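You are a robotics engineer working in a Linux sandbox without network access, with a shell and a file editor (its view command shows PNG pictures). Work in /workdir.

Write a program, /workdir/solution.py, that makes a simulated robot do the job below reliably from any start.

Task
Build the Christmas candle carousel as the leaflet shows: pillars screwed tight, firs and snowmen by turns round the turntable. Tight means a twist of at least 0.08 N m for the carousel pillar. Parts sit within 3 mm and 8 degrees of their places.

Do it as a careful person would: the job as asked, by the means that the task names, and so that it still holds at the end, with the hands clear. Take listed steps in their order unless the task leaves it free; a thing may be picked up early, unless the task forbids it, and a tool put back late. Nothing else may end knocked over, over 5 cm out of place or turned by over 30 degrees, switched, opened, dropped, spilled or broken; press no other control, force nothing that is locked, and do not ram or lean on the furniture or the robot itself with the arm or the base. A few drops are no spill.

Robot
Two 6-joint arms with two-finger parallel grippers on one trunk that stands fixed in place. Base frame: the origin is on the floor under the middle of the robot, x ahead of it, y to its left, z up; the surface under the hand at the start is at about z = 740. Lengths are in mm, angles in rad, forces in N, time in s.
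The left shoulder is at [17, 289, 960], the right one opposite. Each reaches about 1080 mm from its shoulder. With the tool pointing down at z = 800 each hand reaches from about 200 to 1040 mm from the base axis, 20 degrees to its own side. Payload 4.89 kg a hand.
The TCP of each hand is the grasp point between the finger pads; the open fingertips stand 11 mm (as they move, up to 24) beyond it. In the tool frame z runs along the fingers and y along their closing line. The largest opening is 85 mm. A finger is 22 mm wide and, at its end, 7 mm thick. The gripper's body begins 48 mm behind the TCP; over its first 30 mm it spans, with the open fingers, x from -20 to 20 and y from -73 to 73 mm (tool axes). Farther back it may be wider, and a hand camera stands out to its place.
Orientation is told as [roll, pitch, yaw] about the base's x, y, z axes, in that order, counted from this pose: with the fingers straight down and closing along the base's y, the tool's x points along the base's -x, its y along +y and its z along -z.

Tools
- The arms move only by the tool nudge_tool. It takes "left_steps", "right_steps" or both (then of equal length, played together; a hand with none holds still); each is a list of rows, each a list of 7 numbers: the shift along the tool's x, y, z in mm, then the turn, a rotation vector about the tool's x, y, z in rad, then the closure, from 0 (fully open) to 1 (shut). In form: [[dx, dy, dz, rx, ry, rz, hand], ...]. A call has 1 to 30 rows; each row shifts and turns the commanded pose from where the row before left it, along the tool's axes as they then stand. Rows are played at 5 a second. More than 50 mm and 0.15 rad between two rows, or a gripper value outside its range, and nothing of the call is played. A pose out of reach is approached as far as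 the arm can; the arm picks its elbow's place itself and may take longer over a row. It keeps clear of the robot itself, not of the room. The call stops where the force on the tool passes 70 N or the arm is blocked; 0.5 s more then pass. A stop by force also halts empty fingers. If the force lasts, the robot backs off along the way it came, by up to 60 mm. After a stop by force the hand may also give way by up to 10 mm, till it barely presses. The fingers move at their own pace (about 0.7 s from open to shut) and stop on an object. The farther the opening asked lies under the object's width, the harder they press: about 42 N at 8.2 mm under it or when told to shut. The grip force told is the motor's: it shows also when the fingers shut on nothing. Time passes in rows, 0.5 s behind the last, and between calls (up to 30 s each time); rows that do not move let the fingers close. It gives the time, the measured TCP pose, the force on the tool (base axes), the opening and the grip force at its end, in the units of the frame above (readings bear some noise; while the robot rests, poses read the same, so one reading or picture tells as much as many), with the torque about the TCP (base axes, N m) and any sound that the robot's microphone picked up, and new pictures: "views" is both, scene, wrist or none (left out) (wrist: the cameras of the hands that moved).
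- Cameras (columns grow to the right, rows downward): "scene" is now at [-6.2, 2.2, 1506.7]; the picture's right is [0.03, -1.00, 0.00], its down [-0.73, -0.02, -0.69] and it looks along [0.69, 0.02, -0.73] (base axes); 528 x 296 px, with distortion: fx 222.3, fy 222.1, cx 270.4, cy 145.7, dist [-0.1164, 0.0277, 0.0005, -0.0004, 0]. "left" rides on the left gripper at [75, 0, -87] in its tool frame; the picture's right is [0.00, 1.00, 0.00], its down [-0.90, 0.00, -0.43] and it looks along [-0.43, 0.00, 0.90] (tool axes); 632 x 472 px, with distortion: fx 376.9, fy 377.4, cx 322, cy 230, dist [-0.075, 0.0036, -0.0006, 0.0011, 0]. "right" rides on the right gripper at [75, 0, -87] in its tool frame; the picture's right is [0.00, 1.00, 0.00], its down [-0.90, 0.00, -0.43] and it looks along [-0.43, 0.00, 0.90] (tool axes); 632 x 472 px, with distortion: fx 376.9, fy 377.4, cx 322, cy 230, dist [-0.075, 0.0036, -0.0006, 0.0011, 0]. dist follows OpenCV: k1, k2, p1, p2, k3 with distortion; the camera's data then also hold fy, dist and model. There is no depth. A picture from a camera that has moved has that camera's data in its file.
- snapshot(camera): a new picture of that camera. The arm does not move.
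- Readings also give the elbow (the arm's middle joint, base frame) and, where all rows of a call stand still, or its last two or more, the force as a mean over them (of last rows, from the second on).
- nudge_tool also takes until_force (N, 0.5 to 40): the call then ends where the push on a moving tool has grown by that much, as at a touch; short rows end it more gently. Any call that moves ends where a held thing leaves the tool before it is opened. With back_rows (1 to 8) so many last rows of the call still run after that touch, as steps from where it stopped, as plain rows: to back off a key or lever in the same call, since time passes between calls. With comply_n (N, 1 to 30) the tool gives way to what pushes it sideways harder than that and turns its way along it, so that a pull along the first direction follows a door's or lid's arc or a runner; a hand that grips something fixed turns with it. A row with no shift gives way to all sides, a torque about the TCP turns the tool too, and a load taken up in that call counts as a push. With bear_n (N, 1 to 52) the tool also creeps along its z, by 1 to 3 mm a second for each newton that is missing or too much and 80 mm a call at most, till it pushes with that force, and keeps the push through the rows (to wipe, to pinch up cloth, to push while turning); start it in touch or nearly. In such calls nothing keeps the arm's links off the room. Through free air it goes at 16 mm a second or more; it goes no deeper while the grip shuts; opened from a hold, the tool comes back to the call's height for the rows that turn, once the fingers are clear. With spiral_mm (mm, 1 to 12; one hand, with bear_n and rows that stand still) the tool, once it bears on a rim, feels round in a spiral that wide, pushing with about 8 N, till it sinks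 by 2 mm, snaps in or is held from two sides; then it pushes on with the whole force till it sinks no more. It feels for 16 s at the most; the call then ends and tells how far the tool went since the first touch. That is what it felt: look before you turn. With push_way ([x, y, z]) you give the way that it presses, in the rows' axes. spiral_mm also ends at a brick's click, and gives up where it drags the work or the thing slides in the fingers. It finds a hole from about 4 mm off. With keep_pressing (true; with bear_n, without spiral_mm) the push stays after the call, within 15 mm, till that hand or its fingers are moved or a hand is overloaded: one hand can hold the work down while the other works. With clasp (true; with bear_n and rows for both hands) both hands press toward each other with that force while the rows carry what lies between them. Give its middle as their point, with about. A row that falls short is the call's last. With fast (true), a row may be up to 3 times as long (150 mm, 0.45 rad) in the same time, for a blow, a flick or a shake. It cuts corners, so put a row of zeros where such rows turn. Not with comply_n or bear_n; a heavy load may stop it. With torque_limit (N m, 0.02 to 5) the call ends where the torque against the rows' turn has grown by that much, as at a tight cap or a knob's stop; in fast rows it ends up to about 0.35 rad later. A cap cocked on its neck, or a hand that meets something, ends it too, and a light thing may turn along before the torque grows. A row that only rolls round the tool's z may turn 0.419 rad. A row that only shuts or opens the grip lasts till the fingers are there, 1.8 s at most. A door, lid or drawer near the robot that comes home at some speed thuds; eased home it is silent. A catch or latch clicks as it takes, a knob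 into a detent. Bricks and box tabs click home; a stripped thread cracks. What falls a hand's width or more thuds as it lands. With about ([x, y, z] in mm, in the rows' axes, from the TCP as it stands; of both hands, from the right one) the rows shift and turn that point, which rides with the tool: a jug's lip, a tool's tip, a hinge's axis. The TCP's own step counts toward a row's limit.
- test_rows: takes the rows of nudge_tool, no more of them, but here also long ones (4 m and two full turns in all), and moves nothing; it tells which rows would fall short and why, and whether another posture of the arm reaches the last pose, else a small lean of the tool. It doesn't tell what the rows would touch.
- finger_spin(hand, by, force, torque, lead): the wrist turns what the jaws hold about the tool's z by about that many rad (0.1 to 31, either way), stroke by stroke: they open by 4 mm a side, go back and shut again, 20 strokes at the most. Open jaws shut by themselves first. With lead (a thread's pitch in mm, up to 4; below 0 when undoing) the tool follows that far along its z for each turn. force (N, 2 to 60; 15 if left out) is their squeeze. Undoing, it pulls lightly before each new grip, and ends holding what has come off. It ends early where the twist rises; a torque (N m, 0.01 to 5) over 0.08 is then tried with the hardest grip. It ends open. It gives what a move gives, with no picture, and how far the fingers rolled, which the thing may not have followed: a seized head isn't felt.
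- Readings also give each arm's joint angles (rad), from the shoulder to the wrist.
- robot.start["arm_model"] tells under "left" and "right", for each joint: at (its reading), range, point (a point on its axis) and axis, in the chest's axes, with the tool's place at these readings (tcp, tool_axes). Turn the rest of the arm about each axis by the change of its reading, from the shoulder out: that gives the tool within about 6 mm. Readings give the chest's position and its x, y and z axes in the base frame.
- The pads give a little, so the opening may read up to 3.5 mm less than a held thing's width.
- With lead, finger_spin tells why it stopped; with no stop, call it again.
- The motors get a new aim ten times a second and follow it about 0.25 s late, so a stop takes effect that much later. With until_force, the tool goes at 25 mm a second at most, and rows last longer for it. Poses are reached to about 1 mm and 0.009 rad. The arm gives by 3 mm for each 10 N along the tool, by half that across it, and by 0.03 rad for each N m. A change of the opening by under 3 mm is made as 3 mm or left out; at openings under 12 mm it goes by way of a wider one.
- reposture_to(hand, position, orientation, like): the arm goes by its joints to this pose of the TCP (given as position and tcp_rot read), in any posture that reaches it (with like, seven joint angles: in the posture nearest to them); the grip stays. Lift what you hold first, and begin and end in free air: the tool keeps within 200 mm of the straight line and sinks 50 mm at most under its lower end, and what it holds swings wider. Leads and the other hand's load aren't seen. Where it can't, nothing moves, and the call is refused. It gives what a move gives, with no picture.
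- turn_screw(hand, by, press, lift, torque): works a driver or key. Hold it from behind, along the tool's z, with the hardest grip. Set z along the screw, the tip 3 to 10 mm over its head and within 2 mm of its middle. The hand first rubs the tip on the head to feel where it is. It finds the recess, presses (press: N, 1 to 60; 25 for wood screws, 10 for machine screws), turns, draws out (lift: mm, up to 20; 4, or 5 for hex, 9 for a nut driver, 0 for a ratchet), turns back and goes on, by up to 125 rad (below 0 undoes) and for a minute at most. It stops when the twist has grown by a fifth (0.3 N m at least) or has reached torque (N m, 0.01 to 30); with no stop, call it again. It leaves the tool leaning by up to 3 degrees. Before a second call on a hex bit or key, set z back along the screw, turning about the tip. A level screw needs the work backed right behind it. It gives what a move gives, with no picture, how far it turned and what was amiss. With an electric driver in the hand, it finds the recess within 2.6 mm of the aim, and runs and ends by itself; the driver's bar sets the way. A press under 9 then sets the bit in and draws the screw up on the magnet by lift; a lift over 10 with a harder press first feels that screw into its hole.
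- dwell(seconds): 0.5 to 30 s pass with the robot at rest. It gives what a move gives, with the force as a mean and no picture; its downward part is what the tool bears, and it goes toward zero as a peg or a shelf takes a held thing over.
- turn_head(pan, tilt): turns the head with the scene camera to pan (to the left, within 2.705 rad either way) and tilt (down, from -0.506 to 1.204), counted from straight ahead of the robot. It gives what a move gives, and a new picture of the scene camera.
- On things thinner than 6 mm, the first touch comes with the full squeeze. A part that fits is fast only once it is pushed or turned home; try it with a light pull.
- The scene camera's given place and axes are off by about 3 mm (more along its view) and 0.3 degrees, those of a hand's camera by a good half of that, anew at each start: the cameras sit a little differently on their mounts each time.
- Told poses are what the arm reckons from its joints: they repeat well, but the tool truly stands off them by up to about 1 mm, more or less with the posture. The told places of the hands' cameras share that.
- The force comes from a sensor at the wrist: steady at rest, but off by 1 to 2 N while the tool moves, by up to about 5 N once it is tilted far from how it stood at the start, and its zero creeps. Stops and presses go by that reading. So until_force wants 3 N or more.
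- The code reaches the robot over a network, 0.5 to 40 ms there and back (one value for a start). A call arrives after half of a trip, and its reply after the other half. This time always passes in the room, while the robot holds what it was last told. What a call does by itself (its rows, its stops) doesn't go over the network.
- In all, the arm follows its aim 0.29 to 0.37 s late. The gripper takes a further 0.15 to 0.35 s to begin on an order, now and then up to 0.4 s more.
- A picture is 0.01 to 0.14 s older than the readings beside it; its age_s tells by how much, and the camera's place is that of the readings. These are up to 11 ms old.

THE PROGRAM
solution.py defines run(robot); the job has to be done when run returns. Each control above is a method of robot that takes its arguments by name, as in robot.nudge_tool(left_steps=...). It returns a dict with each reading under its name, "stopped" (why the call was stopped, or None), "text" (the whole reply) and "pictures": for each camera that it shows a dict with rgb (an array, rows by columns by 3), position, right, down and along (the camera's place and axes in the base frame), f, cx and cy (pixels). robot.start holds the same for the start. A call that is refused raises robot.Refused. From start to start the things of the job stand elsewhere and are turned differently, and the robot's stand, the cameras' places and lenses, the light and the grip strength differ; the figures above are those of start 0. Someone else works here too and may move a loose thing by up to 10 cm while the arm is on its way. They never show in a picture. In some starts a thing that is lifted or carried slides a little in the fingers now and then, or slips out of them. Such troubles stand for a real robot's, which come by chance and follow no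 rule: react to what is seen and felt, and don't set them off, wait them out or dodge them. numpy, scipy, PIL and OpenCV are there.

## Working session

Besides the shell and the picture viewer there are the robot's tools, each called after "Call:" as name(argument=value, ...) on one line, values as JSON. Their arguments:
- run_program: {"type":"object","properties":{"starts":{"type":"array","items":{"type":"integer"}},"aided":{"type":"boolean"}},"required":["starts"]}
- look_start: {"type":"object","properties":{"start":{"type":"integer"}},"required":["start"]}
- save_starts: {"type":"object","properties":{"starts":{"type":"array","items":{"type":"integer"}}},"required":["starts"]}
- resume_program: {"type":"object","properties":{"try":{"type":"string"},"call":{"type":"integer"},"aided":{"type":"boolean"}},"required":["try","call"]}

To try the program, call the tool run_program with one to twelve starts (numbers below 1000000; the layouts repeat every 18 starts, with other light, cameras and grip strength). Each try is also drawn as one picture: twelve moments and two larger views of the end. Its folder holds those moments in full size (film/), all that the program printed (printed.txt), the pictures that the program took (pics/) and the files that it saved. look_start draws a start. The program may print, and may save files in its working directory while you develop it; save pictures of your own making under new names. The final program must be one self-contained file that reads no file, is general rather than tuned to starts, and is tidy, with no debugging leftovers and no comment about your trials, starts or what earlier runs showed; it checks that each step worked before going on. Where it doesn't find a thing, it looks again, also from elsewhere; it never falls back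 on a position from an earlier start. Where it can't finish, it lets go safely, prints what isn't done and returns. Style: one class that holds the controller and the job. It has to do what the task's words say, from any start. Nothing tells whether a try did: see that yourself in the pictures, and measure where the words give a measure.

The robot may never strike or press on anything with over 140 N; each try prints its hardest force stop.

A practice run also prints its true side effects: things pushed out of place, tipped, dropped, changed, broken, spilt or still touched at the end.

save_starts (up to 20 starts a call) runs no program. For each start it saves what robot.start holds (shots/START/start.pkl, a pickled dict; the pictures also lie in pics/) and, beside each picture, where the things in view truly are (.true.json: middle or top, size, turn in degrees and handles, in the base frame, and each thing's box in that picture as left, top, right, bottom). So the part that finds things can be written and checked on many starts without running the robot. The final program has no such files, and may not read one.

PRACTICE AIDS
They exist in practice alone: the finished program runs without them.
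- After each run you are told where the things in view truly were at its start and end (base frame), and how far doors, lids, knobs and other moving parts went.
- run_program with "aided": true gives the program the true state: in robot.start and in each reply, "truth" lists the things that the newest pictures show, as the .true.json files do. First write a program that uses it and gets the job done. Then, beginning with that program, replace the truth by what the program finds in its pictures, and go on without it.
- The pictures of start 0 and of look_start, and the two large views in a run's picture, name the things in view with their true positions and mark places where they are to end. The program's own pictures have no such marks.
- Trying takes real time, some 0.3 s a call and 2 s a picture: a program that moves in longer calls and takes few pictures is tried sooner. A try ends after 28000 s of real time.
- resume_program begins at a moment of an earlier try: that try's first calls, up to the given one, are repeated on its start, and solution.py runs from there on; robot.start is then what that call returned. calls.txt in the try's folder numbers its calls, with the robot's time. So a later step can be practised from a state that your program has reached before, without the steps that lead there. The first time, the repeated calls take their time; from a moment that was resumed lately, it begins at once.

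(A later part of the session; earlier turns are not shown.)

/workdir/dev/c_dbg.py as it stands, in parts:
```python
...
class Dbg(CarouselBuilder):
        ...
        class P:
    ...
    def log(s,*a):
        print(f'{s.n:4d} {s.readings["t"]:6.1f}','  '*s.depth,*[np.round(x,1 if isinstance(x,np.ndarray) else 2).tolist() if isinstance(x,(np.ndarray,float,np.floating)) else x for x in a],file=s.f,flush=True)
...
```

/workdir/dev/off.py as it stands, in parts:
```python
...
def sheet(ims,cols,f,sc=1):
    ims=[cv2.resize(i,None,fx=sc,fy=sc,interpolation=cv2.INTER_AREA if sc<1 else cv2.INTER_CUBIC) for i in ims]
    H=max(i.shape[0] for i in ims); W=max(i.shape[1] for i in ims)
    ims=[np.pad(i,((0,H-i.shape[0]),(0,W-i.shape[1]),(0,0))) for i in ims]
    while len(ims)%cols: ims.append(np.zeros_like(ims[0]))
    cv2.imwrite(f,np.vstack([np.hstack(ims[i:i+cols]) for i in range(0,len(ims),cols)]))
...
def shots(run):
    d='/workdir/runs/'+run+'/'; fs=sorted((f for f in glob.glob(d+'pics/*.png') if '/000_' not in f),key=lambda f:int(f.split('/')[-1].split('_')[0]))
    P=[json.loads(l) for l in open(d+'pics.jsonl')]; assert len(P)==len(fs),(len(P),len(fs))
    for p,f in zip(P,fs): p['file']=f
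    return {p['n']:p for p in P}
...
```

```bash
cd /workdir && for r in 145 153 159; do echo == $r; grep -n "identify\|INJECT\|SETBACK" runs/025_start$r/log.txt | sed "s/  */ /g" | cut -d: -f2- | cut -c1-175 | awk '/no grip/{c++} c<2' | tail -9; done; cat > /tmp/t6.py <<'E'
exec(open('dev/off.py').read())
ims=[]
for r in (145,153,159,148):
    run='025_start%d'%r; P=shots(run); ns=[n for n in P if 'identify' in P[n]['whys']]
    L=[l for l in open('runs/'+run+'/log.txt') if 'identify' in l and 'True' in l]; n=int(L[-1].split()[0]) if r!=148 else int(L[-3].split()[0])
    for q in [q for q in ns if q<=n][-3:]: ims.append(cv2.imread(P[q]['file'])[::-1,::-1])
sheet(ims,3,'/tmp/a.png',0.7)
E
python3 /tmp/t6.py
```

```text
== 145
 198 392.7 identify turntable [819.5, 27.4, 853.0] True mid [819.4, 28.5, 854.1] lean 0.0 bearing 0.0 sup 0.86 true d[0.6, 0.5, 0.8] z761.0 tilt0 yaw-63.0
 383 741.8 INJECT bridge [689.8, 38.5, 933.0]
 386 746.0 SETBACK the bridge slipped out
 419 809.7 identify bridge [680.0, 55.0, 746.0] True mid [681.7, 55.5, 746.0] lean 0.0 bearing -125.08 sup 0.91 true d[0.3, 1.5, 0.0] z740.0 tilt0 yaw-125.0
 425 823.3 identify finial [640.0, 85.0, 754.4] True mid [639.5, 85.4, 750.9] lean 179.5 bearing -128.92 sup 0.87 true d[0.5, 1.6, 0.1] z736.0 tilt180 yaw118.0
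 435 839.5 SETBACK the bridge is not held where it should be
 470 910.8 identify finial [640.0, 85.0, 754.4] True mid [639.6, 85.6, 750.8] lean 179.25 bearing -128.73 sup 0.91 true d[0.4, 1.4, 0.2] z736.0 tilt180 yaw118.0
 510 992.0 SETBACK no grip picks up the fallen finial
 541 1063.0 identify finial [640.0, 85.0, 754.4] True mid [639.6, 85.3, 750.7] lean 179.78 bearing -96.39 sup 0.92 true d[0.4, 1.7, 0.2] z736.0 tilt180 yaw118.0
== 153
 439 848.4 identify candle [594.6, 4.0, 780.1] True mid [595.0, 3.3, 784.8] lean 0.0 bearing 0.0 sup 0.95 true d[1.0, 0.7, -1.4] z752.0 tilt0 yaw-141.0
 480 932.6 INJECT bridge [597.8, 49.3, 974.6]
 483 936.3 SETBACK the bridge slipped out
 516 998.7 identify bridge [597.5, 57.5, 746.0] True mid [596.8, 56.5, 746.0] lean 0.0 bearing 88.95 sup 1.0 true d[1.2, -0.5, 0.0] z740.0 tilt0 yaw89.0
 547 1066.4 INJECT finial [916.1, -10.0, 878.2]
 550 1070.3 SETBACK the finial slipped out
 582 1129.8 identify finial [912.5, 32.5, 754.4] True mid [911.5, 31.5, 750.8] lean 178.61 bearing -75.97 sup 0.89 true d[0.5, -0.5, 0.2] z736.0 tilt180 yaw93.0
 598 1160.2 SETBACK no grip picks up the fallen finial
 629 1224.7 identify finial [912.5, 30.0, 754.4] True mid [911.4, 31.7, 751.2] lean 179.62 bearing -77.05 sup 0.92 true d[0.6, -0.7, -0.2] z736.0 tilt180 yaw93.0
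== 159
 44 89.2 INJECT pillar [912.0, 93.3, 813.6]
 47 93.1 SETBACK the pillar slipped out
 71 134.8 identify pillar [983.1, -34.5, 752.2] True mid [984.7, -33.4, 751.7] lean 90.0 bearing -105.58 sup 0.84 true d[0.3, -1.0, 0.3] z734.0 tilt90 yaw165.0
 161 324.9 SETBACK no grip picks up the fallen pillar
 190 378.5 identify pillar [983.2, -32.8, 752.2] True mid [984.3, -33.5, 752.0] lean 90.0 bearing -105.51 sup 0.82 true d[0.6, -0.8, -0.0] z734.0 tilt90 yaw165.0
```

View /tmp/a.png

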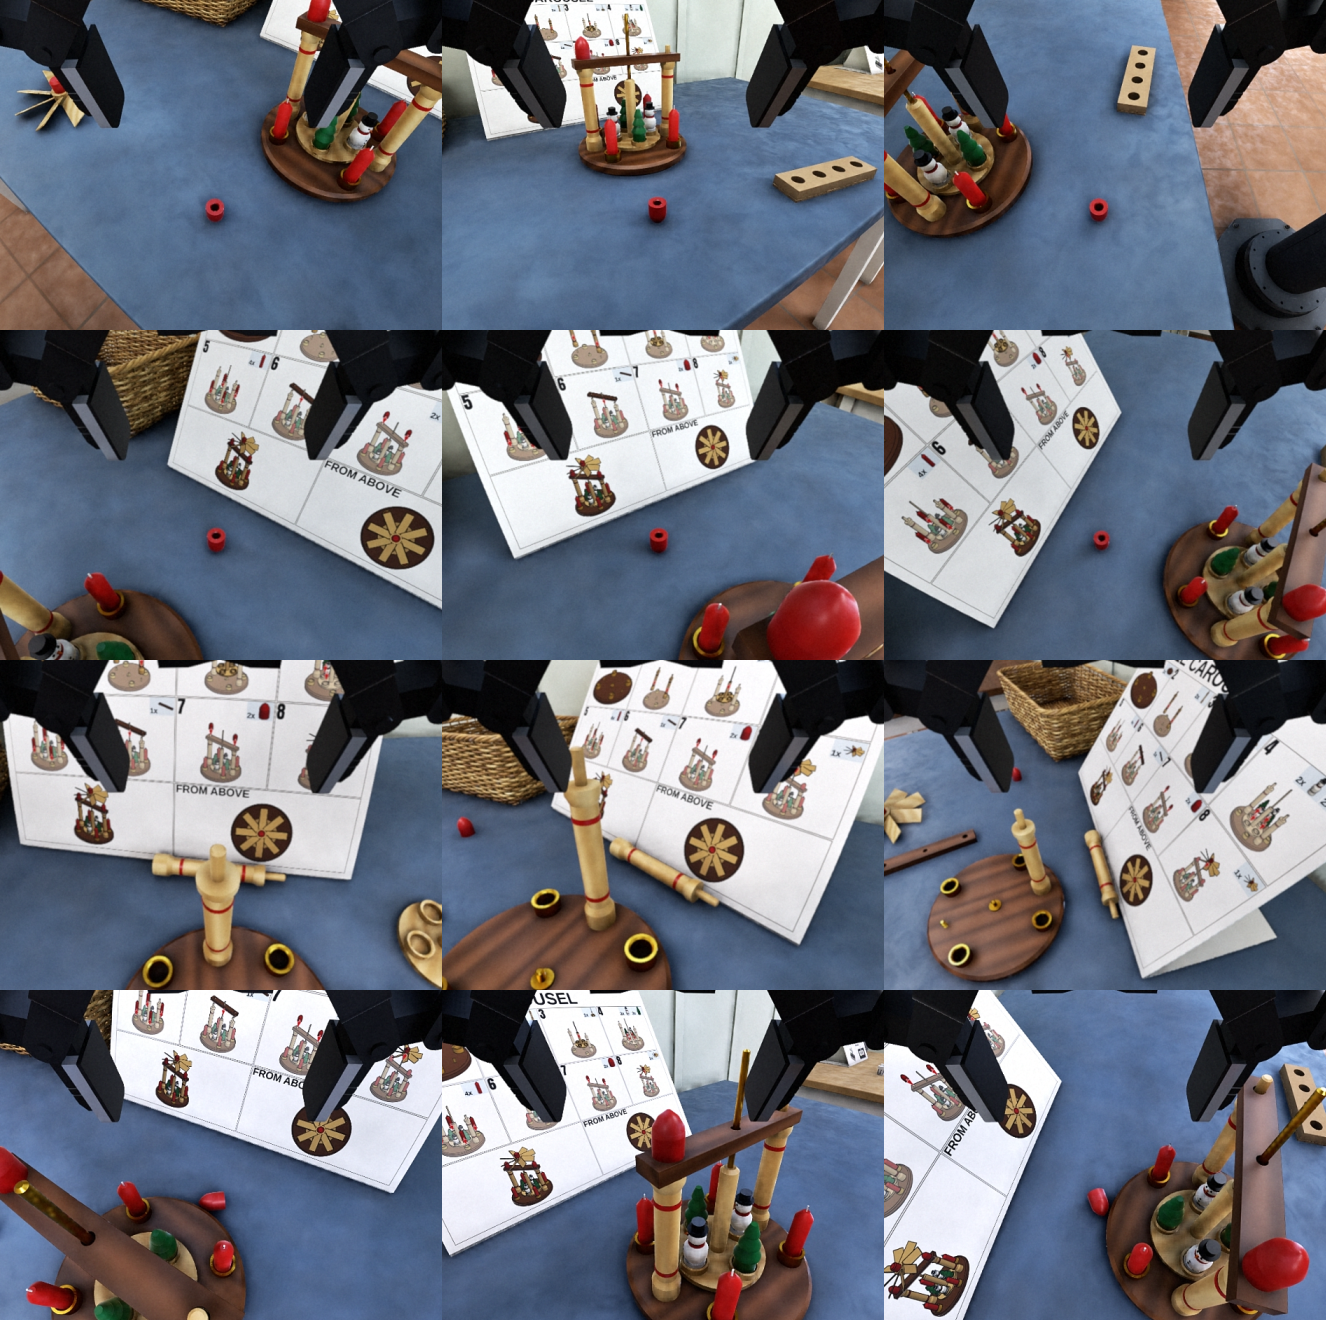

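```bash
cd /workdir && wc dev/a_head.py dev/b_class.py dev/c_dbg.py && cat dev/a_head.py | sed -n 1,420p
```

```text
  739  4905 36634 dev/a_head.py
  945  5781 51258 dev/b_class.py
  161   616 10352 dev/c_dbg.py
 1845 11302 98244 total
"""Builds the Christmas candle carousel in the order of its leaflet.

Lengths are in mm and angles in rad, in the robot's base frame. A hand's pose is (x, y, z, yaw, tilt, bank):
it leans by tilt so that it points along the heading yaw, and the line along which its fingers close slopes by bank.
"""
from contextlib import suppress
from itertools import islice, product
from types import SimpleNamespace as Bag

import cv2
import numpy as np
from scipy import ndimage, optimize, spatial
from scipy.spatial.transform import Rotation

UP = np.array([0.0, 0.0, 1.0])
SIDE = {'left': 1, 'right': -1}
TABLE = 740.0
CELL = 2.5
WIDEST = 85.3
CAMERA = np.array([75.0, 0.0, -87.0])
CLEAR_SIGHT = np.array([-0.284, 0.0, 0.959])
LONGEST_SPAN = 810.0
STUD, CUP, SOCKET = 66.0, 72.0, 32.0
RACK_FLOOR = 4.0
THREAD = 8 * np.pi
TIGHT = 0.1
LONGEST_SLIDE = 16.0
BASE_SHIFT = 30.0
MOST_STEPS, MOST_FAILURES = 80, 7
RAISING_TILTS = (0.8, -0.95, 0.95, 0.65, -1.15)
LAYING_TILTS = (1.57, -1.57, 1.25, -1.25, 1.9, -1.9, 0.9, -0.9, 2.25, -2.25)

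# profile: (radius, height) from foot to top. looks: rings (colour, height, inner and outer radius) that mark the part.
# grip: the height at which it is held, which then lies reach beyond the TCP; width: the opening there.
# lying: the (height, width) of grips for when it has fallen over.
# entry: the height over the table at which its foot meets what takes it; seat: where the foot comes to rest.
PARTS = {
    'base': Bag(count=1, colour='brown', profile=[(91.5, 0), (92, 14), (88, 18)],
                looks=[('brown', 18, 50, 58), ('brown', 18, 84, 88), ('table', 0, 98, 106)],
                grip=26, reach=19, width=24.3, tilts=(0, 0.15)),
    'fan': Bag(count=1, colour='knob', profile=[(10.8, 20), (10.8, 37), (8, 40)],
               looks=[('red', 30, 0, 6), ('red', 38, 0, 5), ('wood', 10, 22, 28), ('table', 0, 84, 90)],
               grip=30, reach=17, width=21.6, tilts=(0.2, 0, 0.35, 0.5), lying=(), entry=211, seat=191),
    'turntable': Bag(count=1, colour='wood',
                     profile=[(46.6, 0), (46.8, 6), (8.2, 6), (8.2, 97), (5, 100), (2.3, 100), (2.3, 189.7)],
                     looks=[('wood', 6, 38, 43), ('wood', 6, 14, 24), ('wood', 50, 0, 4), ('wood', 90, 0, 4),
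                            ('table', 0, 50, 56)],
                     grip=172, reach=5, width=4.7, tilts=(0, 0.15, 0.3, 0.45, 0.6),
                     lying=((80, 16.4), (55, 16.4)), entry=30, seat=21),
    'bridge': Bag(count=1, colour='brown', looks=[('brown', 11, 0, 9)],
                  grip=7, reach=18, width=24.1, tilts=(0, 0.15, 0.3, 0.45, -0.2, -0.4), lying=(), entry=211, seat=143.5),
    'pillar': Bag(count=2, colour='wood',
                  profile=[(12.4, 0), (12.5, 16), (9.5, 22), (9.5, 114), (12, 119), (11.9, 126), (4, 126), (4, 148), (3, 149)],
                  looks=[('wood', 10, 0, 9), ('wood', 50, 0, 6), ('wood', 85, 0, 6), ('wood', 120, 0, 7), ('table', 0, 17, 23)],
                  grip=122.5, reach=5, width=23.8, tilts=(0, 0.15, 0.3, 0.45, 0.6),
                  lying=((72, 19), (96, 19), (48, 19), (122, 23.8), (10, 24.8)), entry=30, seat=22),
    'candle': Bag(count=4, colour='red', profile=[(7.9, 0), (8, 53), (3, 61.5)],
                  looks=[('red', 20, 0, 5), ('red', 32, 0, 5), ('red', 50, 0, 5)],
                  grip=42, reach=12, width=15.6, tilts=(0.1, 0, 0.2, 0.3, 0.4, 0.5, 0.6, -0.2),
                  lying=((36, 15.6), (46, 15.6), (22, 15.6), (10, 15.6)), entry=31, seat=18),
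    'fir': Bag(count=2, colour='green',
               profile=[(9.7, 0), (9.7, 16), (11.8, 17), (7.3, 29), (9.4, 30), (5, 42), (6.5, 43), (2.8, 56)],
               looks=[('green', 8, 0, 6), ('green', 20, 0, 7), ('green', 45, 0, 3), ('table', 0, 15, 20)],
               grip=23, reach=18, width=23.8, tilts=(0.4, 0.5, 0.3, 0.6, 0.2), lying=((19, 23),), entry=33, seat=26),
    'snowman': Bag(count=2, colour='plain',
                   profile=[(9.9, 0), (10, 10), (9.3, 11), (11, 17), (11, 25), (7.2, 30), (7.2, 33), (8.2, 37), (8.2, 41),
                            (6.5, 44), (8.6, 44), (8.6, 46), (5.5, 46), (5.5, 54)],
                   looks=[('plain', 8, 0, 7), ('plain', 22, 0, 8), ('plain', 44, 0, 4), ('table', 0, 14, 22)],
                   grip=23, reach=18, width=21.6, tilts=(0.4, 0.5, 0.3, 0.6, 0.2), lying=((21, 21.6),), entry=33, seat=26),
    'finial': Bag(count=2, colour='red', profile=[(9.9, 0), (9.9, 15), (9, 19.5), (7.2, 23), (3.2, 27.5), (0.5, 28.7)],
                  looks=[('red', 6, 0, 7), ('red', 20, 0, 5), ('table', 0, 14, 19)],
                  grip=14, reach=18, width=19.4, tilts=(0.2, 0, 0.35, 0.5, 0.6), lying=((12, 19.4),), entry=167, seat=155),
}


class Setback(Exception):
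    """A step did not work out."""


# ---- Geometry

def unit(v):
    return v / (np.linalg.norm(v, axis=-1, keepdims=True) + 1e-12)


def dot(a, b):
    return (a * b).sum(-1)


def length(v):
    return np.sqrt(dot(v, v))


def turn(vector):
    return Rotation.from_rotvec(vector).as_matrix()


def turn_of(matrix):
    return Rotation.from_matrix(matrix).as_rotvec()


def heading(angle):
    return np.stack([np.cos(angle), np.sin(angle), np.zeros_like(angle, dtype=float)], -1)


def yaw_of(part):
    return bearing(part.axes[:, 0])


def lean_of(part):
    return np.arccos(np.clip(part.axes[2, 2], -1, 1))


def stands(part):
    return lean_of(part) < 0.1


def long_axis(part):
    return part.axes[:, 0 if part.kind == 'bridge' else 2]


def bearing(vector):
    return np.arctan2(vector[1], vector[0])


def wrap(angle, period=2 * np.pi):
    return (angle + period / 2) % period - period / 2


def circle(radius, count):
    return radius * heading(np.arange(count) * 2 * np.pi / count)


def placed(part, points):
    return part.foot + points @ part.axes.T


def shifted(part, change, pivot):
    """A copy of the part, shifted by change[:3] and turned by change[3:] about the pivot."""
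    spin = turn(change[3:])
    return Bag(kind=part.kind, foot=pivot + spin @ (part.foot - pivot) + change[:3], axes=spin @ part.axes)


def surface_rings(kind):
    """The part's surface as a stack of rings of points, in its own frame."""
    if kind == 'bridge':
        half = np.vstack([np.linspace([-82, -12, 0], [82, -12, 0], 111), np.linspace([82, -12, 0], [82, 12, 0], 17)])
        return np.array([np.vstack([half, -half]) + h * UP for h in np.linspace(0, 12, 9)])
    profile = np.array(PARTS[kind].profile, float)
    steps = [np.linspace(a, b, int(abs(b[1] - a[1]) / 1.2) + 1, endpoint=False) for a, b in zip(profile, profile[1:])]
    count = 48 if profile[:, 0].max() < 20 else 160
    return np.array([circle(r, count) + h * UP for r, h in np.vstack([*steps, profile[-1:]])])


def filling_balls(kind):
    """Balls (x, y, z, radius) that fill the part, in its own frame."""
    if kind == 'bridge':
        return np.array([[x, y, 6, 7.5] for x in np.linspace(-76, 76, 20) for y in (-6, 6)])
    discs = {'base': [(83, 9, 9), (60, 9, 9), (35, 9, 9), (10, 9, 9)], 'turntable': [(41, 6, 6), (22, 6, 6)],
             'fan': [(68, 11, 10), (48, 11, 10), (28, 11, 10)]}.get(kind, [])
    balls = [[*(p + h * UP), size] for radius, h, size in discs for p in circle(radius, int(radius * 0.5))]
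    if kind == 'base':
        return np.array(balls + [[*(p + 20 * UP), 12] for p in circle(CUP, 8)[1::2]])
    radius, height = np.array([(r, h) for r, h in PARTS[kind].profile if r < 20]).T
    for h in np.arange(height[0] + 7, height[-1] - 1, 4.0):
        balls.append([0, 0, h, min(np.interp(h + np.array([-2, 0, 2]), height, radius).max(), height[-1] + 2 - h)])
    return np.array(balls)


RINGS = {kind: surface_rings(kind) for kind in PARTS}
BALLS = {kind: filling_balls(kind) for kind in PARTS}
HOLES = np.array([circle(radius, 24) + [x, 0, 12] for x, radius in ((-STUD, 4.7), (0, 3.5), (STUD, 4.7))])
MIDDLE = {kind: RINGS[kind][..., 2].mean() * UP for kind in PARTS}


def balls_of(part):
    return np.c_[placed(part, BALLS[part.kind][:, :3]), BALLS[part.kind][:, 3]]


def all_balls(parts):
    return np.vstack([np.zeros((0, 4)), *map(balls_of, parts)])


def gap_to(part, balls):
    """How far the part is from the balls, seen from above."""
    own = balls_of(part)
    return (spatial.distance.cdist(own[:, :2], balls[:, :2]) - own[:, 3:] - balls[:, 3]).min()


def middle_of(part):
    return placed(part, MIDDLE[part.kind])


def top_of(part):
    return placed(part, RINGS[part.kind])[..., 2].max()


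def resting(kind, axes, spot):
    """Such a part with its middle over the spot and its lowest point at the spot's height."""
    lowest = min((RINGS[kind] @ axes[2]).min(), 0)
    return Bag(kind=kind, foot=spot - axes @ MIDDLE[kind] * [1, 1, 0] - lowest * UP, axes=axes, place=None)


# ---- The robot's shape and reach

def hand_axes(yaw, tilt, bank=0):
    ahead, level = heading(yaw), heading(yaw + np.pi / 2)
    (c, s), (cb, sb) = ((np.cos(angle)[..., None], np.sin(angle)[..., None]) for angle in (tilt, bank))
    up = cb * UP - sb * level
    return np.stack([-c * ahead - s * up, cb * level + sb * UP, s * ahead - c * up], -1)


def hand_poses(point, in_tool, yaws, tilts, banks=0):
    """The poses that put a point of the tool frame at a point of the room."""
    angles = np.broadcast_arrays(np.atleast_1d(yaws).astype(float), tilts, banks)
    return np.column_stack([point - hand_axes(*angles) @ in_tool, *angles])


def grips_for(part, purpose='mount', banks=(0,)):
    """The ways to hold the part so as to mount, stand or lay it. A grip's tilt is the hand's when the part is upright."""
    spec, lean = PARTS[part.kind], lean_of(part)

    def grip(height, width, tilt, in_tool, rank, offset=0, across=0, bank=0):
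        return Bag(height=height, width=width, tilt=tilt, in_tool=np.array(in_tool, float), rank=rank,
                   offset=offset, across=across, bank=bank)

    if lean < 0.8:
        flat = part.kind == 'bridge'
        offsets = (0,) if not flat else (30, -30) if purpose == 'mount' else (0, 40, -40, 72, -72)
        return [grip(spec.grip, spec.width, tilt, (spec.reach + flat * 11 * np.tan(abs(tilt))) * UP, rank, offset)
                for rank, tilt in enumerate(spec.tilts) for offset in offsets]
    grips = [grip(height, width, tilt, [9 * np.sin(tilt - np.sign(tilt) * lean), 0, 21], rank + number + 8 * abs(bank), bank=bank)
             for rank, tilt in enumerate(LAYING_TILTS if purpose == 'lay' else RAISING_TILTS)
             for number, (height, width) in enumerate(spec.lying) for bank in banks]
    size = RINGS[part.kind][..., 2].max()
    if purpose == 'lay' and spec.lying and size < 65 and abs(lean - np.pi / 2) < 0.5:
        grips += [grip(size / 2, size, tilt, [9 * np.sin(tilt) + aside, 0, finger_tip(size) - 4], 8 + rank + abs(aside),
                       across=across, bank=across * (lean - np.pi / 2))
                  for rank, tilt in enumerate((0, -0.3, 0.3, -0.6, 0.6, 0.85)) for aside in (0, 5, -5) for across in (1, -1)]
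    return grips


def grip_yaws(part, grip):
    """The headings from which a hand can take the part by this grip; a grip across takes a lying part by its ends."""
    axis = long_axis(part)
    if grip.across:
        return np.array([bearing(axis) + grip.across * np.pi / 2])
    yaws = bearing(axis) + np.arange(0, 2 * np.pi, np.pi / 24)
    return yaws[abs(hand_axes(yaws, 0, grip.bank)[..., 1] @ axis) < 0.1]


def grip_poses(part, grip, yaws):
    """The poses in which a hand has the part by this grip."""
    back, _, down = (part.axes.T @ hand_axes(np.atleast_1d(yaws), 0, grip.bank)).T
    point = placed(part, grip.height * UP) + grip.offset * np.sign(back[0])[:, None] * part.axes[:, 0]
    lean = 0 if grip.across else np.arctan2(-back[2], -down[2])
    return hand_poses(point, grip.in_tool, yaws, grip.tilt - lean, grip.bank)


def finger_tip(opening):
    return np.sqrt(57.2 ** 2 - (opening / 2 - 5.2) ** 2) - 33.2


def hand_boxes(opening):
    """Boxes (low and high corner, tool frame) round one finger's four links and round the gripper's body."""
    y, tip = opening / 2, finger_tip(opening)
    wide = 64 + 0.26 * y
    return np.array([[[-11, y, tip - 6], [11, y + 8, tip]],
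                     [[-11.5, y, tip - 34], [11.5, y + 13.5, tip - 6]],
                     [[-14, y, tip - 56], [14, y + 31, tip - 32]],
                     [[-18, y * 0.6, -52], [18, y * 0.65 + 48, max(tip - 54, -50)]],
                     [[-20, -wide, -100], [20, wide, -49]],
                     [[-53, -17, -120], [-20, 17, -83]],
                     [[64, -16, -118], [99, 16, -83]],
                     [[20, -16, -128], [70, 16, -98]]])


def corners(boxes):
    return boxes[:, np.indices((2, 2, 2)).reshape(3, -1).T, np.arange(3)]


def arm_shape(hand, poses):
    """Where the arm's joints are at these poses, and whether it reaches them."""
    axes = hand_axes(*poses.T[3:])
    along = axes[:, :, 2]
    shoulder = np.array([60.0, 420.0 * SIDE[hand], 960.0])
    wrist = poses[:, :3] - 242 * along
    x, y, _ = (wrist - shoulder).T
    azimuth = np.arctan2(y, x) + SIDE[hand] * np.arcsin(134 / np.maximum(np.hypot(x, y), 135))
    ahead, across = heading(azimuth), heading(azimuth + np.pi / 2)
    link = unit(np.cross(along, across))
    knuckle = wrist - 100 * link
    out, rise = dot(knuckle - shoulder, ahead), knuckle[:, 2] - shoulder[2]
    span = np.hypot(out, rise)
    lift = np.arctan2(rise, out) + np.arccos(np.clip((span ** 2 + 425 ** 2 - 392 ** 2) / (2 * 425 * span), -1, 1))
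    elbow = shoulder + 425 * (np.cos(lift)[:, None] * ahead + np.sin(lift)[:, None] * UP)
    forearm = shoulder + out[:, None] * ahead + rise[:, None] * UP
    roll = np.arctan2(dot(axes[:, :, 1], link), -dot(axes[:, :, 0], link))
    tubes = [(wrist + 127 * along, wrist - 28 * along, 41), (wrist, knuckle - 28 * link, 46),
             (knuckle, forearm + 28 * unit(forearm - knuckle), 50), (forearm, elbow, 52)]
    return Bag(axes=axes, azimuth=azimuth, span=span, out=out, rise=rise, tubes=tubes,
               reaches=(span < LONGEST_SPAN) & (span > 250) & (abs(roll) < 2.95) & (abs(dot(along, across)) < 0.85))


def unwound(hand, poses):
    """The same poses, with their yaw counted the way the wrist can get there."""
    poses = np.array(poses, float, ndmin=2)
    azimuth = arm_shape(hand, poses).azimuth
    poses[:, 3] = azimuth + wrap(poses[:, 3] - azimuth)
    return poses


def within_reach(hand, poses):
    """The poses, drawn toward the shoulder where they lie too far out."""
    poses = np.array(poses, float, ndmin=2)
    for _ in range(2):
        arm = arm_shape(hand, poses)
        excess = arm.out - np.sqrt(np.maximum((LONGEST_SPAN - 1) ** 2 - arm.rise ** 2, 0))
        poses[:, :3] -= np.maximum(excess, 0)[:, None] * heading(arm.azimuth)
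    return poses


def raised(poses, height):
    return poses + np.multiply.outer(height, [0, 0, 1, 0, 0, 0])


def clearance(hand, poses, opening, balls, load=None):
    """How far the arm, the hand and its load (balls in the tool frame) stay from the table and the balls; -99 out of reach."""
    arm, boxes = arm_shape(hand, poses), hand_boxes(opening)
    gaps = poses[:, 2] + (arm.axes[:, 2] @ corners(boxes).reshape(-1, 3).T).min(1) - TABLE
    lowest = np.min([np.minimum(start[:, 2], end[:, 2]) - radius for start, end, radius in arm.tubes], axis=0)
    gaps = np.where(arm.reaches & (lowest > TABLE + 12), np.where(gaps < 1, gaps, 4 * gaps), -99)
    for first in range(0, len(poses), 64):
        index = first + np.flatnonzero(arm.reaches[first:first + 64])
        if not len(index):
            continue
        for start, end, radius in arm.tubes:
            start, end = start[index, None], end[index, None]
            ends = np.vstack([start, end])[:, 0]
            near = balls[np.all((balls[:, :3] > ends.min(0) - 110) & (balls[:, :3] < ends.max(0) + 110), axis=1)]
            share = np.clip(dot(near[:, :3] - start, end - start) / dot(end - start, end - start), 0, 1)
            apart = length(near[:, :3] - start - share[..., None] * (end - start)) - near[:, 3] - radius
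            gaps[index] = np.minimum(gaps[index], apart.min(1, initial=60))
        tcp = poses[index, :3]
        near = balls[np.all((balls[:, :2] > tcp[:, :2].min(0) - 190) & (balls[:, :2] < tcp[:, :2].max(0) + 190), axis=1)]
        local = (near[:, :3] - tcp[:, None]) @ arm.axes[index]
        if load is not None and len(near):
            nearest, which = spatial.cKDTree(load[:, :3]).query(local, distance_upper_bound=70)
            apart = nearest - np.r_[load[:, 3], 0][which] - near[:, 3]
            gaps[index] = np.minimum(gaps[index], apart.min(1))
        local[..., 1] = abs(local[..., 1])
        for low, high in boxes:
            apart = length(local - np.clip(local, low, high)) - near[:, 3]
            gaps[index] = np.minimum(gaps[index], apart.min(1, initial=60))
    return gaps


def leg(hand, start, end, step, swing):
    """Poses from just after start to end, at most step and swing apart."""
    change = end - start
    count = int(max(1, np.ceil(length(change[:3]) / step), np.ceil(length(change[3:]) / swing)))
    return within_reach(hand, np.linspace(start, end, count + 1)[1:])


# ---- Pictures

def project(view, points):
    q = (points - view.p) @ view.R
    depth = np.maximum(q[..., 2], 1e-3)
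    x, y = np.clip(q[..., 0] / depth, -1.6, 1.6), np.clip(q[..., 1] / depth, -1.2, 1.2)
    k1, k2, p1, p2, k3 = view.dist
    r = x * x + y * y
    m = 1 + r * (k1 + r * (k2 + r * k3))
    return np.stack([x * m + 2 * p1 * x * y + p2 * (r + 2 * x * x),
                     y * m + p1 * (r + 2 * y * y) + 2 * p2 * x * y], -1) * view.f + view.c


def sample(image, uv):
    """The image's values at these pixels; zero outside it."""
    flat = uv.reshape(-1, 2).astype(np.float32)
    count = len(flat)
    flat = np.vstack([flat, np.zeros((256 - count % 256, 2), np.float32)]).reshape(-1, 256, 2)
    values = cv2.remap(image, flat, None, cv2.INTER_LINEAR).reshape(-1, *image.shape[2:])
    return values[:count].reshape(*uv.shape[:-1], *image.shape[2:])


def chroma(rgb):
    logs = np.log(cv2.GaussianBlur(rgb, (0, 0), 0.7) + 8)
    return logs[..., 0] - logs[..., 1], logs[..., 2] - logs[..., 1]


def colour_masks(rgb):
    u, v = chroma(rgb)
    light = rgb.mean(-1)
    warm = (u - v > 0.2) & (u > -0.1)
    red = (u > 0.62) & (v > -0.33)
    plain = (abs(u) < 0.28) & (v > -0.12) & ~warm & (v - u < np.select([light < 42, light < 82], [1, 0.42], 0.26))
    masks = {'table': (v - u > 0.27) & (v > 0.11) & (light > 22) & ~plain,
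             'red': red,
             'knob': red | ((u > 0.1) & (v > -0.03)),
             'green': (u < -0.3) & (v < 0.04),
             'plain': plain,
             'brown': warm & ~red & (u + v > -0.06),
             'wood': warm & (u + v < -0.1),
             'brass': warm & (u + v < -0.6)}
    return {name: mask.astype(np.float32) for name, mask in masks.items()}


def make_view(picture, error, gains, border=0):
    """A picture with its camera and its colours sorted; they are balanced on the blue table top, away from the border."""
    rgb = picture['rgb'].astype(np.float32)
    u, v = chroma(rgb)
    blue = (v - u > 0.27) & (v > 0.08) & (rgb[..., 2] > 50)
    blue[:, :border] = blue[:, blue.shape[1] - border:] = False
    if blue.sum() > 3000:
        gains = np.array([85, 110, 145], np.float32) / np.median(rgb[blue], axis=0)
    left, _, right = np.linalg.svd(np.array([picture['right'], picture['down'], picture['along']], float).T)
    view = Bag(told_p=np.array(picture['position'], float), told_R=left @ right, dist=np.array(picture['dist'], float),
               f=np.array([picture['f'], picture['fy']]), c=np.array([picture['cx'], picture['cy']]), gains=gains,
               rgb=rgb * gains, masks=colour_masks(rgb * gains), open=np.ones(rgb.shape[:2], np.float32),
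```

```bash
cd /workdir && sed -n 420,740p dev/a_head.py
```

```text
               rgb=rgb * gains, masks=colour_masks(rgb * gains), open=np.ones(rgb.shape[:2], np.float32),
               parts=[])
    return remount(view, error)


def remount(view, error):
    view.p = view.told_p + view.told_R @ error[:3]
    view.R = view.told_R @ turn(error[3:])
    return view


def cover(view, shapes):
    """Mask of the pixels behind convex shapes, each given by its points."""
    mask = np.zeros(view.rgb.shape[:2], np.uint8)
    for points in shapes:
        cv2.fillConvexPoly(mask, cv2.convexHull(np.round(project(view, points) * 16).astype(np.int32)), 1, shift=4)
    return mask


def hide_fingers(view, position, axes, opening):
    finger = corners(hand_boxes(opening)[:4])
    hidden = cover(view, position + np.vstack([finger, finger * [1, -1, 1]]) @ axes.T)
    view.open = 1 - cv2.dilate(hidden, np.ones((11, 11), np.uint8)).astype(np.float32)
    for mask in view.masks.values():
        mask *= view.open


def in_sight(view, part, points):
    """Whether the camera sees these points of the part, past the fingers and the other parts that it knows of."""
    balls = all_balls(other for other in view.parts if other.kind != part.kind or length(other.foot - part.foot) > 25)
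    rays, centres = points - view.p, balls[:, :3] - view.p
    along = unit(rays) @ centres.T
    hidden = (dot(centres, centres) - along ** 2 < balls[:, 3] ** 2) & (along < length(rays)[..., None])
    return ~hidden.any(-1) & (sample(view.open, project(view, points)) > 0.5)


# ---- Finding parts on a map of the table

def table_grid(low, high):
    x, y = np.meshgrid(np.arange(low[0], high[0], CELL), np.arange(low[1], high[1], CELL), indexing='ij')
    return np.stack([x, y, np.full_like(x, TABLE)], -1)


def ring(inner, outer):
    steps = np.arange(-int(outer / CELL), int(outer / CELL) + 1) * CELL
    radius = np.hypot(steps[:, None], steps)
    return ((radius >= inner) & (radius <= outer)).astype(np.uint8)


def smear(image, kernel):
    return cv2.filter2D(image, -1, (kernel / kernel.sum()).astype(np.float32), borderType=cv2.BORDER_CONSTANT)


def bare_table(views, grid):
    return np.max([sample(cv2.erode(view.masks['table'], np.ones((2, 2))), project(view, grid)) for view in views], axis=0)


def agreement(views, points, colour):
    """How well the views agree that these points have this colour, from -1 (table shows there) to 1."""
    votes, seen = 0, 0.2
    for view in views:
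        uv = project(view, points)
        votes = votes + sample(view.masks[colour] - view.masks['table'], uv)
        seen = seen + sample(view.open, uv)
    return (votes / seen).astype(np.float32)


def likeness(kind, views, grid, bare):
    """For each cell, how much it looks like the foot of such a part, and at which yaw."""
    if kind == 'bridge':
        brown, steps = agreement(views, grid + 11 * UP, 'brown'), np.arange(-38, 39) * CELL
        yaws, scores = np.arange(0, np.pi, np.pi / 48), []
        for yaw in yaws:
            along = abs(steps[:, None] * np.cos(yaw) + steps * np.sin(yaw))
            across = abs(steps * np.cos(yaw) - steps[:, None] * np.sin(yaw))
            inside = smear(brown, (along < 80) & (across < 10))
            outside = smear(bare, (along < 92) & (across < 22) & ((along > 86) | (across > 16)))
            scores.append(0.7 * np.minimum(inside, outside + 0.15) + 0.15 * (inside + outside))
        return np.max(scores, axis=0), yaws[np.argmax(scores, axis=0)]
    scores = [smear(1.8 * bare - 0.65 if colour == 'table' else agreement(views, grid + height * UP, colour), ring(inner, outer))
              for colour, height, inner, outer in PARTS[kind].looks]
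    return cv2.GaussianBlur(0.7 * np.min(scores, axis=0) + 0.3 * np.mean(scores, axis=0), (0, 0), 0.7), np.zeros(bare.shape)


def footprint(grid, part, margin):
    balls = balls_of(part)
    apart, which = spatial.cKDTree(balls[:, :2]).query(grid[..., :2], distance_upper_bound=margin + 14)
    return apart - np.r_[balls[:, 3], 0][which] < margin


def stacked_balls(grid, cells, heights, radius):
    """Balls that stand for something unknown over these cells."""
    inner = cv2.erode(cells.astype(np.uint8), ring(0, 7.5))
    rims = [rim[::radius // 2 + 1, 0] for rim in cv2.findContours(inner, cv2.RETR_EXTERNAL, cv2.CHAIN_APPROX_NONE)[0]]
    return np.array([[*grid[i, j, :2], TABLE + h, radius] for rim in rims for j, i in rim for h in heights]).reshape(-1, 4)


# ---- Fitting parts to their edges

def outline(view, part):
    """The part's own points that lie on its outline in this view, and the outline's normals there."""
    stack = placed(part, RINGS[part.kind])
    mask = cover(view, [stack[i:i + 2, ::2].reshape(-1, 3) for i in range(len(stack) - 1)])
    contours = cv2.findContours(mask, cv2.RETR_EXTERNAL, cv2.CHAIN_APPROX_NONE)[0]
    if not contours:
        return np.zeros((0, 3)), np.zeros((0, 2))
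    marks = np.vstack(contours)[::2, 0]
    slope = np.gradient(cv2.GaussianBlur(mask.astype(np.float32), (0, 0), 1.8))
    normals = -unit(np.stack([slope[1], slope[0]], -1)[marks[:, 1], marks[:, 0]])
    uv = project(view, stack.reshape(-1, 3))
    gaps, near = spatial.cKDTree(uv).query(marks, 24)
    outward = np.where(gaps < 3, dot(uv[near] - marks[:, None], normals[:, None]) - 0.1 * gaps, -9)
    points = RINGS[part.kind].reshape(-1, 3)[near[np.arange(len(marks)), outward.argmax(1)]]
    points, normals = points[outward.max(1) > -1.5], normals[outward.max(1) > -1.5]
    if part.kind == 'bridge':
        rims = project(view, placed(part, HOLES))
        points, normals = np.vstack([points, *HOLES]), np.vstack([normals, *unit(rims.mean(1, keepdims=True) - rims)])
    spots = placed(part, points)
    keep = (sample(view.open, project(view, spots) + 3 * normals) > 0.5) & in_sight(view, part, spots)
    return points[keep], normals[keep]


def best_peaks(steps, strength, weight):
    """For each line, the place and the weighted strength of its best peak."""
    middle = strength[:, 1:-1]
    worth = (strength * weight)[:, 1:-1] * (middle >= strength[:, :-2]) * (middle > strength[:, 2:])
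    k, i = worth.argmax(1) + 1, np.arange(len(strength))
    a, b, c = strength[i, k - 1], strength[i, k], strength[i, k + 1]
    return steps[k] + 0.25 * np.clip(0.5 * (a - c) / (a - 2 * b + c - 1e-9), -1, 1), worth.max(1, initial=0)


def colour_edges(view, uv, normals, colour, reach):
    """Where, along each normal, the colour ends; and whether it does."""
    steps = np.arange(-reach - 3, reach + 3.01, 0.25)
    lines = uv[:, None] + steps[:, None] * normals[:, None]
    strength = length(ndimage.gaussian_filter1d(sample(view.rgb, lines), 2.5, axis=1, order=1))
    inside, shown = sample(view.masks[colour], lines), sample(view.open, lines)
    weight = inside[:, :-24] * (1 - (0.7 if colour == 'brown' else 1) * inside[:, 24:]) * shown[:, 24:]
    offset, worth = best_peaks(steps[12:-12], strength[:, 12:-12], weight)
    return uv + offset[:, None] * normals, worth > 1


def robust_solve(misfit, amounts, reach):
    """Least squares that heeds outliers little; the amounts count in standard deviations."""
    def cost(x):
        r = misfit(x) / (0.25 * reach)
        return np.r_[0.5 * np.sign(r) * np.sqrt(np.log1p(r * r)), x]
    return optimize.least_squares(cost, amounts, method='lm').x


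def fit_outline(views, part, freedom, reaches=(10, 5, 2.5), pivot=None, riders=()):
    """The part as it fits its own and its riders' outlines. Each row of freedom is a move (shift, turn) that it may have made."""
    pivot, freedom = part.foot if pivot is None else pivot, np.array(freedom, float)
    amounts = np.zeros(len(freedom))

    def misfit(x):
        change = x @ freedom
        spin = turn(change[3:])
        return np.concatenate([dot(project(v, pivot + change[:3] + p @ spin.T) - e, n) for v, p, n, e in marks])

    for reach in reaches:
        marks, shown = [], 0
        for view, member in product(views, (part, *riders)):
            guess = shifted(member, amounts @ freedom, pivot)
            points, normals = outline(view, guess)
            edges, found = colour_edges(view, project(view, placed(guess, points)), normals, PARTS[member.kind].colour, reach)
            marks.append((view, placed(member, points[found]) - pivot, normals[found], edges[found]))
            shown += len(points)
        amounts = robust_solve(misfit, amounts, reach)
    result = shifted(part, amounts @ freedom, pivot)
    result.shown, result.support = shown, (abs(misfit(amounts)) < 1.3).sum() / (shown + 10)
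    return result


def fit_near_or_far(views, part, freedom, **options):
    """The better of two fits: one for a part that is about where it should be, one for a part that is not."""
    fits = [fit_outline(views, part, freedom, reaches, **options) for reaches in ((8, 5, 2.5), (18, 10, 5, 2.5))]
    return max(fits, key=lambda fit: fit.support)


def cup_rims(state):
    return state[:3] + 31 * UP + CUP * heading(state[3] + np.pi / 4 + np.arange(4) * np.pi / 2)[:, None] + circle(12.15, 40)


def rim_edges(view, base, rims, reach):
    """Where the brass of the cups' rims ends, near where they should be."""
    uv = project(view, rims)
    along = np.roll(uv, -1, 1) - np.roll(uv, 1, 1)
    normals = unit(np.stack([along[..., 1], -along[..., 0]], -1))
    normals = (normals * np.sign(dot(normals, uv - uv.mean(1, keepdims=True)))[..., None]).reshape(-1, 2)
    steps = np.arange(-reach, reach + 0.01, 0.25)
    lines = uv.reshape(-1, 1, 2) + steps[:, None] * normals[:, None]
    fall = -ndimage.gaussian_filter1d(sample(view.rgb[..., 1] - view.rgb[..., 2], lines), 3, axis=1, order=1)
    brass = sample(cv2.dilate(view.masks['brass'], np.ones((3, 3))), lines - 2 * normals[:, None])
    offset, worth = best_peaks(steps, fall, brass * sample(view.open, lines + 2 * normals[:, None]))
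    shown = in_sight(view, base, rims.reshape(-1, 3))
    return uv.reshape(-1, 2) + offset[:, None] * normals, normals, shown & (worth > 2), shown.sum()


def fit_cups(views, base, error, spread, reaches=(10, 5, 3, 2)):
    """The base as it fits its cups' rims. spread: how far its x, y, z, yaw and, if given, the camera's mount may be off."""
    start, amounts = np.r_[base.foot[:2], TABLE, yaw_of(base), error], np.zeros(len(spread))

    def state(x):
        return start + np.r_[x * spread, np.zeros(10 - len(x))]

    def misfit(x):
        rims = cup_rims(state(x)).reshape(-1, 3)
        return np.concatenate([dot(project(remount(v, state(x)[4:]), rims) - e, n)[ok] for v, (e, n, ok, _) in zip(views, marks)])

    for reach in reaches:
        marks = [rim_edges(remount(view, state(amounts)[4:]), base, cup_rims(state(amounts)), reach) for view in views]
        amounts = robust_solve(misfit, amounts, reach)
    found, shown = state(amounts), sum(mark[3] for mark in marks)
    return Bag(kind='base', foot=found[:3], axes=turn(found[3] * UP), error=found[4:], shown=shown,
               support=(abs(misfit(amounts)) < 0.8).sum() / max(shown, 30))


def fit_sockets(view, turntable, shift, swing):
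    """The turntable as it fits the bright rims of its sockets, within shift and swing of where it should be."""
    light = np.log(view.rgb.mean(-1) + 10)
    bands = np.array([circle(radius, 32) for radius in (10.3, 12.2, 14.1)])

    def ridge(moves):
        yaws = yaw_of(turntable) + moves[:, 2:] + np.arange(4) * np.pi / 2
        centres = turntable.foot + 12 * UP + (moves * [1, 1, 0])[:, None] + SOCKET * heading(yaws)
        uv = project(view, centres[:, :, None, None] + bands)
        inner, rim, outer = np.moveaxis(sample(light, uv), 2, 0)
        wood = sample(view.masks['wood'], uv[:, :, 1])
        return ((np.clip(rim - inner, -0.15, 0.15) + np.clip(rim - outer, -0.15, 0.15)) * wood).mean((1, 2))

    steps = np.arange(-shift, shift + 0.1)
    moves = np.array(list(product(steps, steps, np.arange(-swing, swing + 0.01, 0.025))))
    best = moves[ridge(moves).argmax()]
    for size in (0.4, 0.15, 0.05):
        moves = best + np.array(list(product(range(-2, 3), repeat=3))) * [size, size, size / SOCKET]
        best = moves[ridge(moves).argmax()]
    result = shifted(turntable, np.r_[best[:2], 0, 0, 0, best[2]], turntable.foot)
    result.support = ridge(best[None])[0]
    return result


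# ---- Finding parts that have fallen

def unexplained(view, kind, known, table):
    """For each pixel, how much it speaks for a part of this kind other than the known parts, and whether it counts."""
    colour = PARTS[kind].looks[0][0]
    balls = all_balls(part for part in known if any(look[0] == colour for look in PARTS[part.kind].looks))
    sizes = view.f[0] * (balls[:, 3] + 3) / np.maximum((balls[:, :3] - view.p) @ view.R[:, 2], 40)
    taken = np.zeros(view.open.shape, np.float32)
    for (u, v), size in zip(project(view, balls[:, :3]), sizes):
        cv2.circle(taken, (int(u), int(v)), int(size), 1, -1)
    blobs = ndimage.label(view.masks[colour] > taken)[0]
    largest = 5 * np.sort(np.ptp(RINGS[kind], axis=(0, 1)))[1:].prod() * (view.f[0] / (view.p[2] - TABLE)) ** 2
    in_view = table[unit(table - view.p) @ view.R[:, 2] > 0.64]
    taken[(np.bincount(blobs.ravel())[blobs] > largest) | (cover(view, [in_view[::5]] * (len(in_view) > 0)) == 0)] = 1
    votes = view.masks[colour] * (1.3 - taken) - 0.3 * view.open - 0.7 * view.masks['table']
    return cv2.GaussianBlur(np.dstack([votes, view.open]), (0, 0), 1)


def evidence(views, kind, known, table):
    """A function that tells how well the views agree that an unknown part of this kind fills given points."""
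    images = [unexplained(view, kind, known, table) for view in views]

    def rate(points):
        total = sum(sample(image, project(view, points)) for view, image in zip(views, images))
        return total[..., 0] / (total[..., 1] + 0.6)
    return rate


def spread_out(points, apart, count):
    """The first of the points, leaving out those near an earlier one."""
    for _ in range(count):
        if len(points):
            yield points[0]
            points = points[length(points - points[0]) > apart]


def guess_pose(views, kind, known, table, spot):
    """The pose round the spot that best accounts for the part's colour there, found by breeding random poses."""
    views = sorted(views, key=lambda view: length(view.p - spot) + 1000 * (1 - sample(view.open, project(view, spot[None]))[0]))
    rate, chance, count = evidence(views[:5], kind, known, table), np.random.default_rng(0), 2000
    surface, axis = RINGS[kind].reshape(-1, 3) - MIDDLE[kind], np.eye(3)[0 if kind == 'bridge' else 2]
    girth = length(surface * (1 - axis)) + 3
    points = surface[chance.choice(len(surface), 60, p=girth / girth.sum())]
    leans = np.where(chance.random(count) < 0.7, np.pi / 2 * bool(PARTS[kind].lying), chance.normal(0.8, 0.8, count))
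    spins = Rotation.from_euler('ZY', np.c_[chance.uniform(-np.pi, np.pi, count), leans])
    centres = spot - spins.apply(surface[chance.choice(len(surface), count)] * axis)
    for size in (5, 4, 3, 2, 1.5, 1):
        centres = centres + chance.normal(0, size, (count, 3))
        spins = Rotation.from_rotvec(chance.normal(0, size / length(points).max(), (count, 3))) * spins
        cloud = centres[:, None] + points @ spins.as_matrix().transpose(0, 2, 1)
        ratings = rate(cloud).mean(1) - 0.03 * np.maximum(TABLE - cloud[..., 2].min(1), 0)
        best = np.argsort(-ratings)[np.arange(count) % 50]
        centres, spins = centres[best], spins[best]
    around = rate(centres[0] + spins[0].apply(points + 14 * unit(points * (1 - axis)))).mean()
    return Bag(kind=kind, foot=centres[0] - spins[0].apply(MIDDLE[kind]), axes=spins[0].as_matrix(),
               rating=ratings.max() - 0.7 * around)


def fit_freely(views, guess):
    """The part as it fits the views best: upright, lying level or leaning as guessed, either way round."""
    middle, kind, reaches = middle_of(guess), guess.kind, (12, 8, 5, 2.5)
    swing, shifts = 6 / length(RINGS[kind] - MIDDLE[kind]).max(), 5 * np.eye(6)[:3]
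    yaw, swivel = turn(bearing(long_axis(guess)) * UP), np.r_[0, 0, 0, swing * UP]
    trials = [(yaw, [swivel * (kind == 'bridge')], 0.04)]
    for flip in (0, np.pi) if PARTS[kind].lying else ():
        trials.append((yaw @ turn([0, np.pi / 2 + flip, 0]), [swivel], 0.02))
    for flip in (0, np.pi) if kind != 'fan' else ():
        axes = guess.axes @ turn([flip, 0, 0])
        trials.append((axes, np.c_[0 * axes, swing * axes.T][:3 if kind == 'bridge' else 2], 0))
    best = None
    for axes, turns, favour in trials:
        seen = fit_outline(views, Bag(kind=kind, foot=middle - axes @ MIDDLE[kind], axes=axes), [*shifts, *turns], reaches, middle)
        seen.support, seen.place = seen.support + favour, None
        if best is None or seen.support > best.support and (kind != 'bridge' or seen.axes[2, 2] > 0):
            best = seen
    if lean_of(best) < 0.001 and abs(best.foot[2] - TABLE) < 2.5:
        best.foot[2] = TABLE
    return best
```

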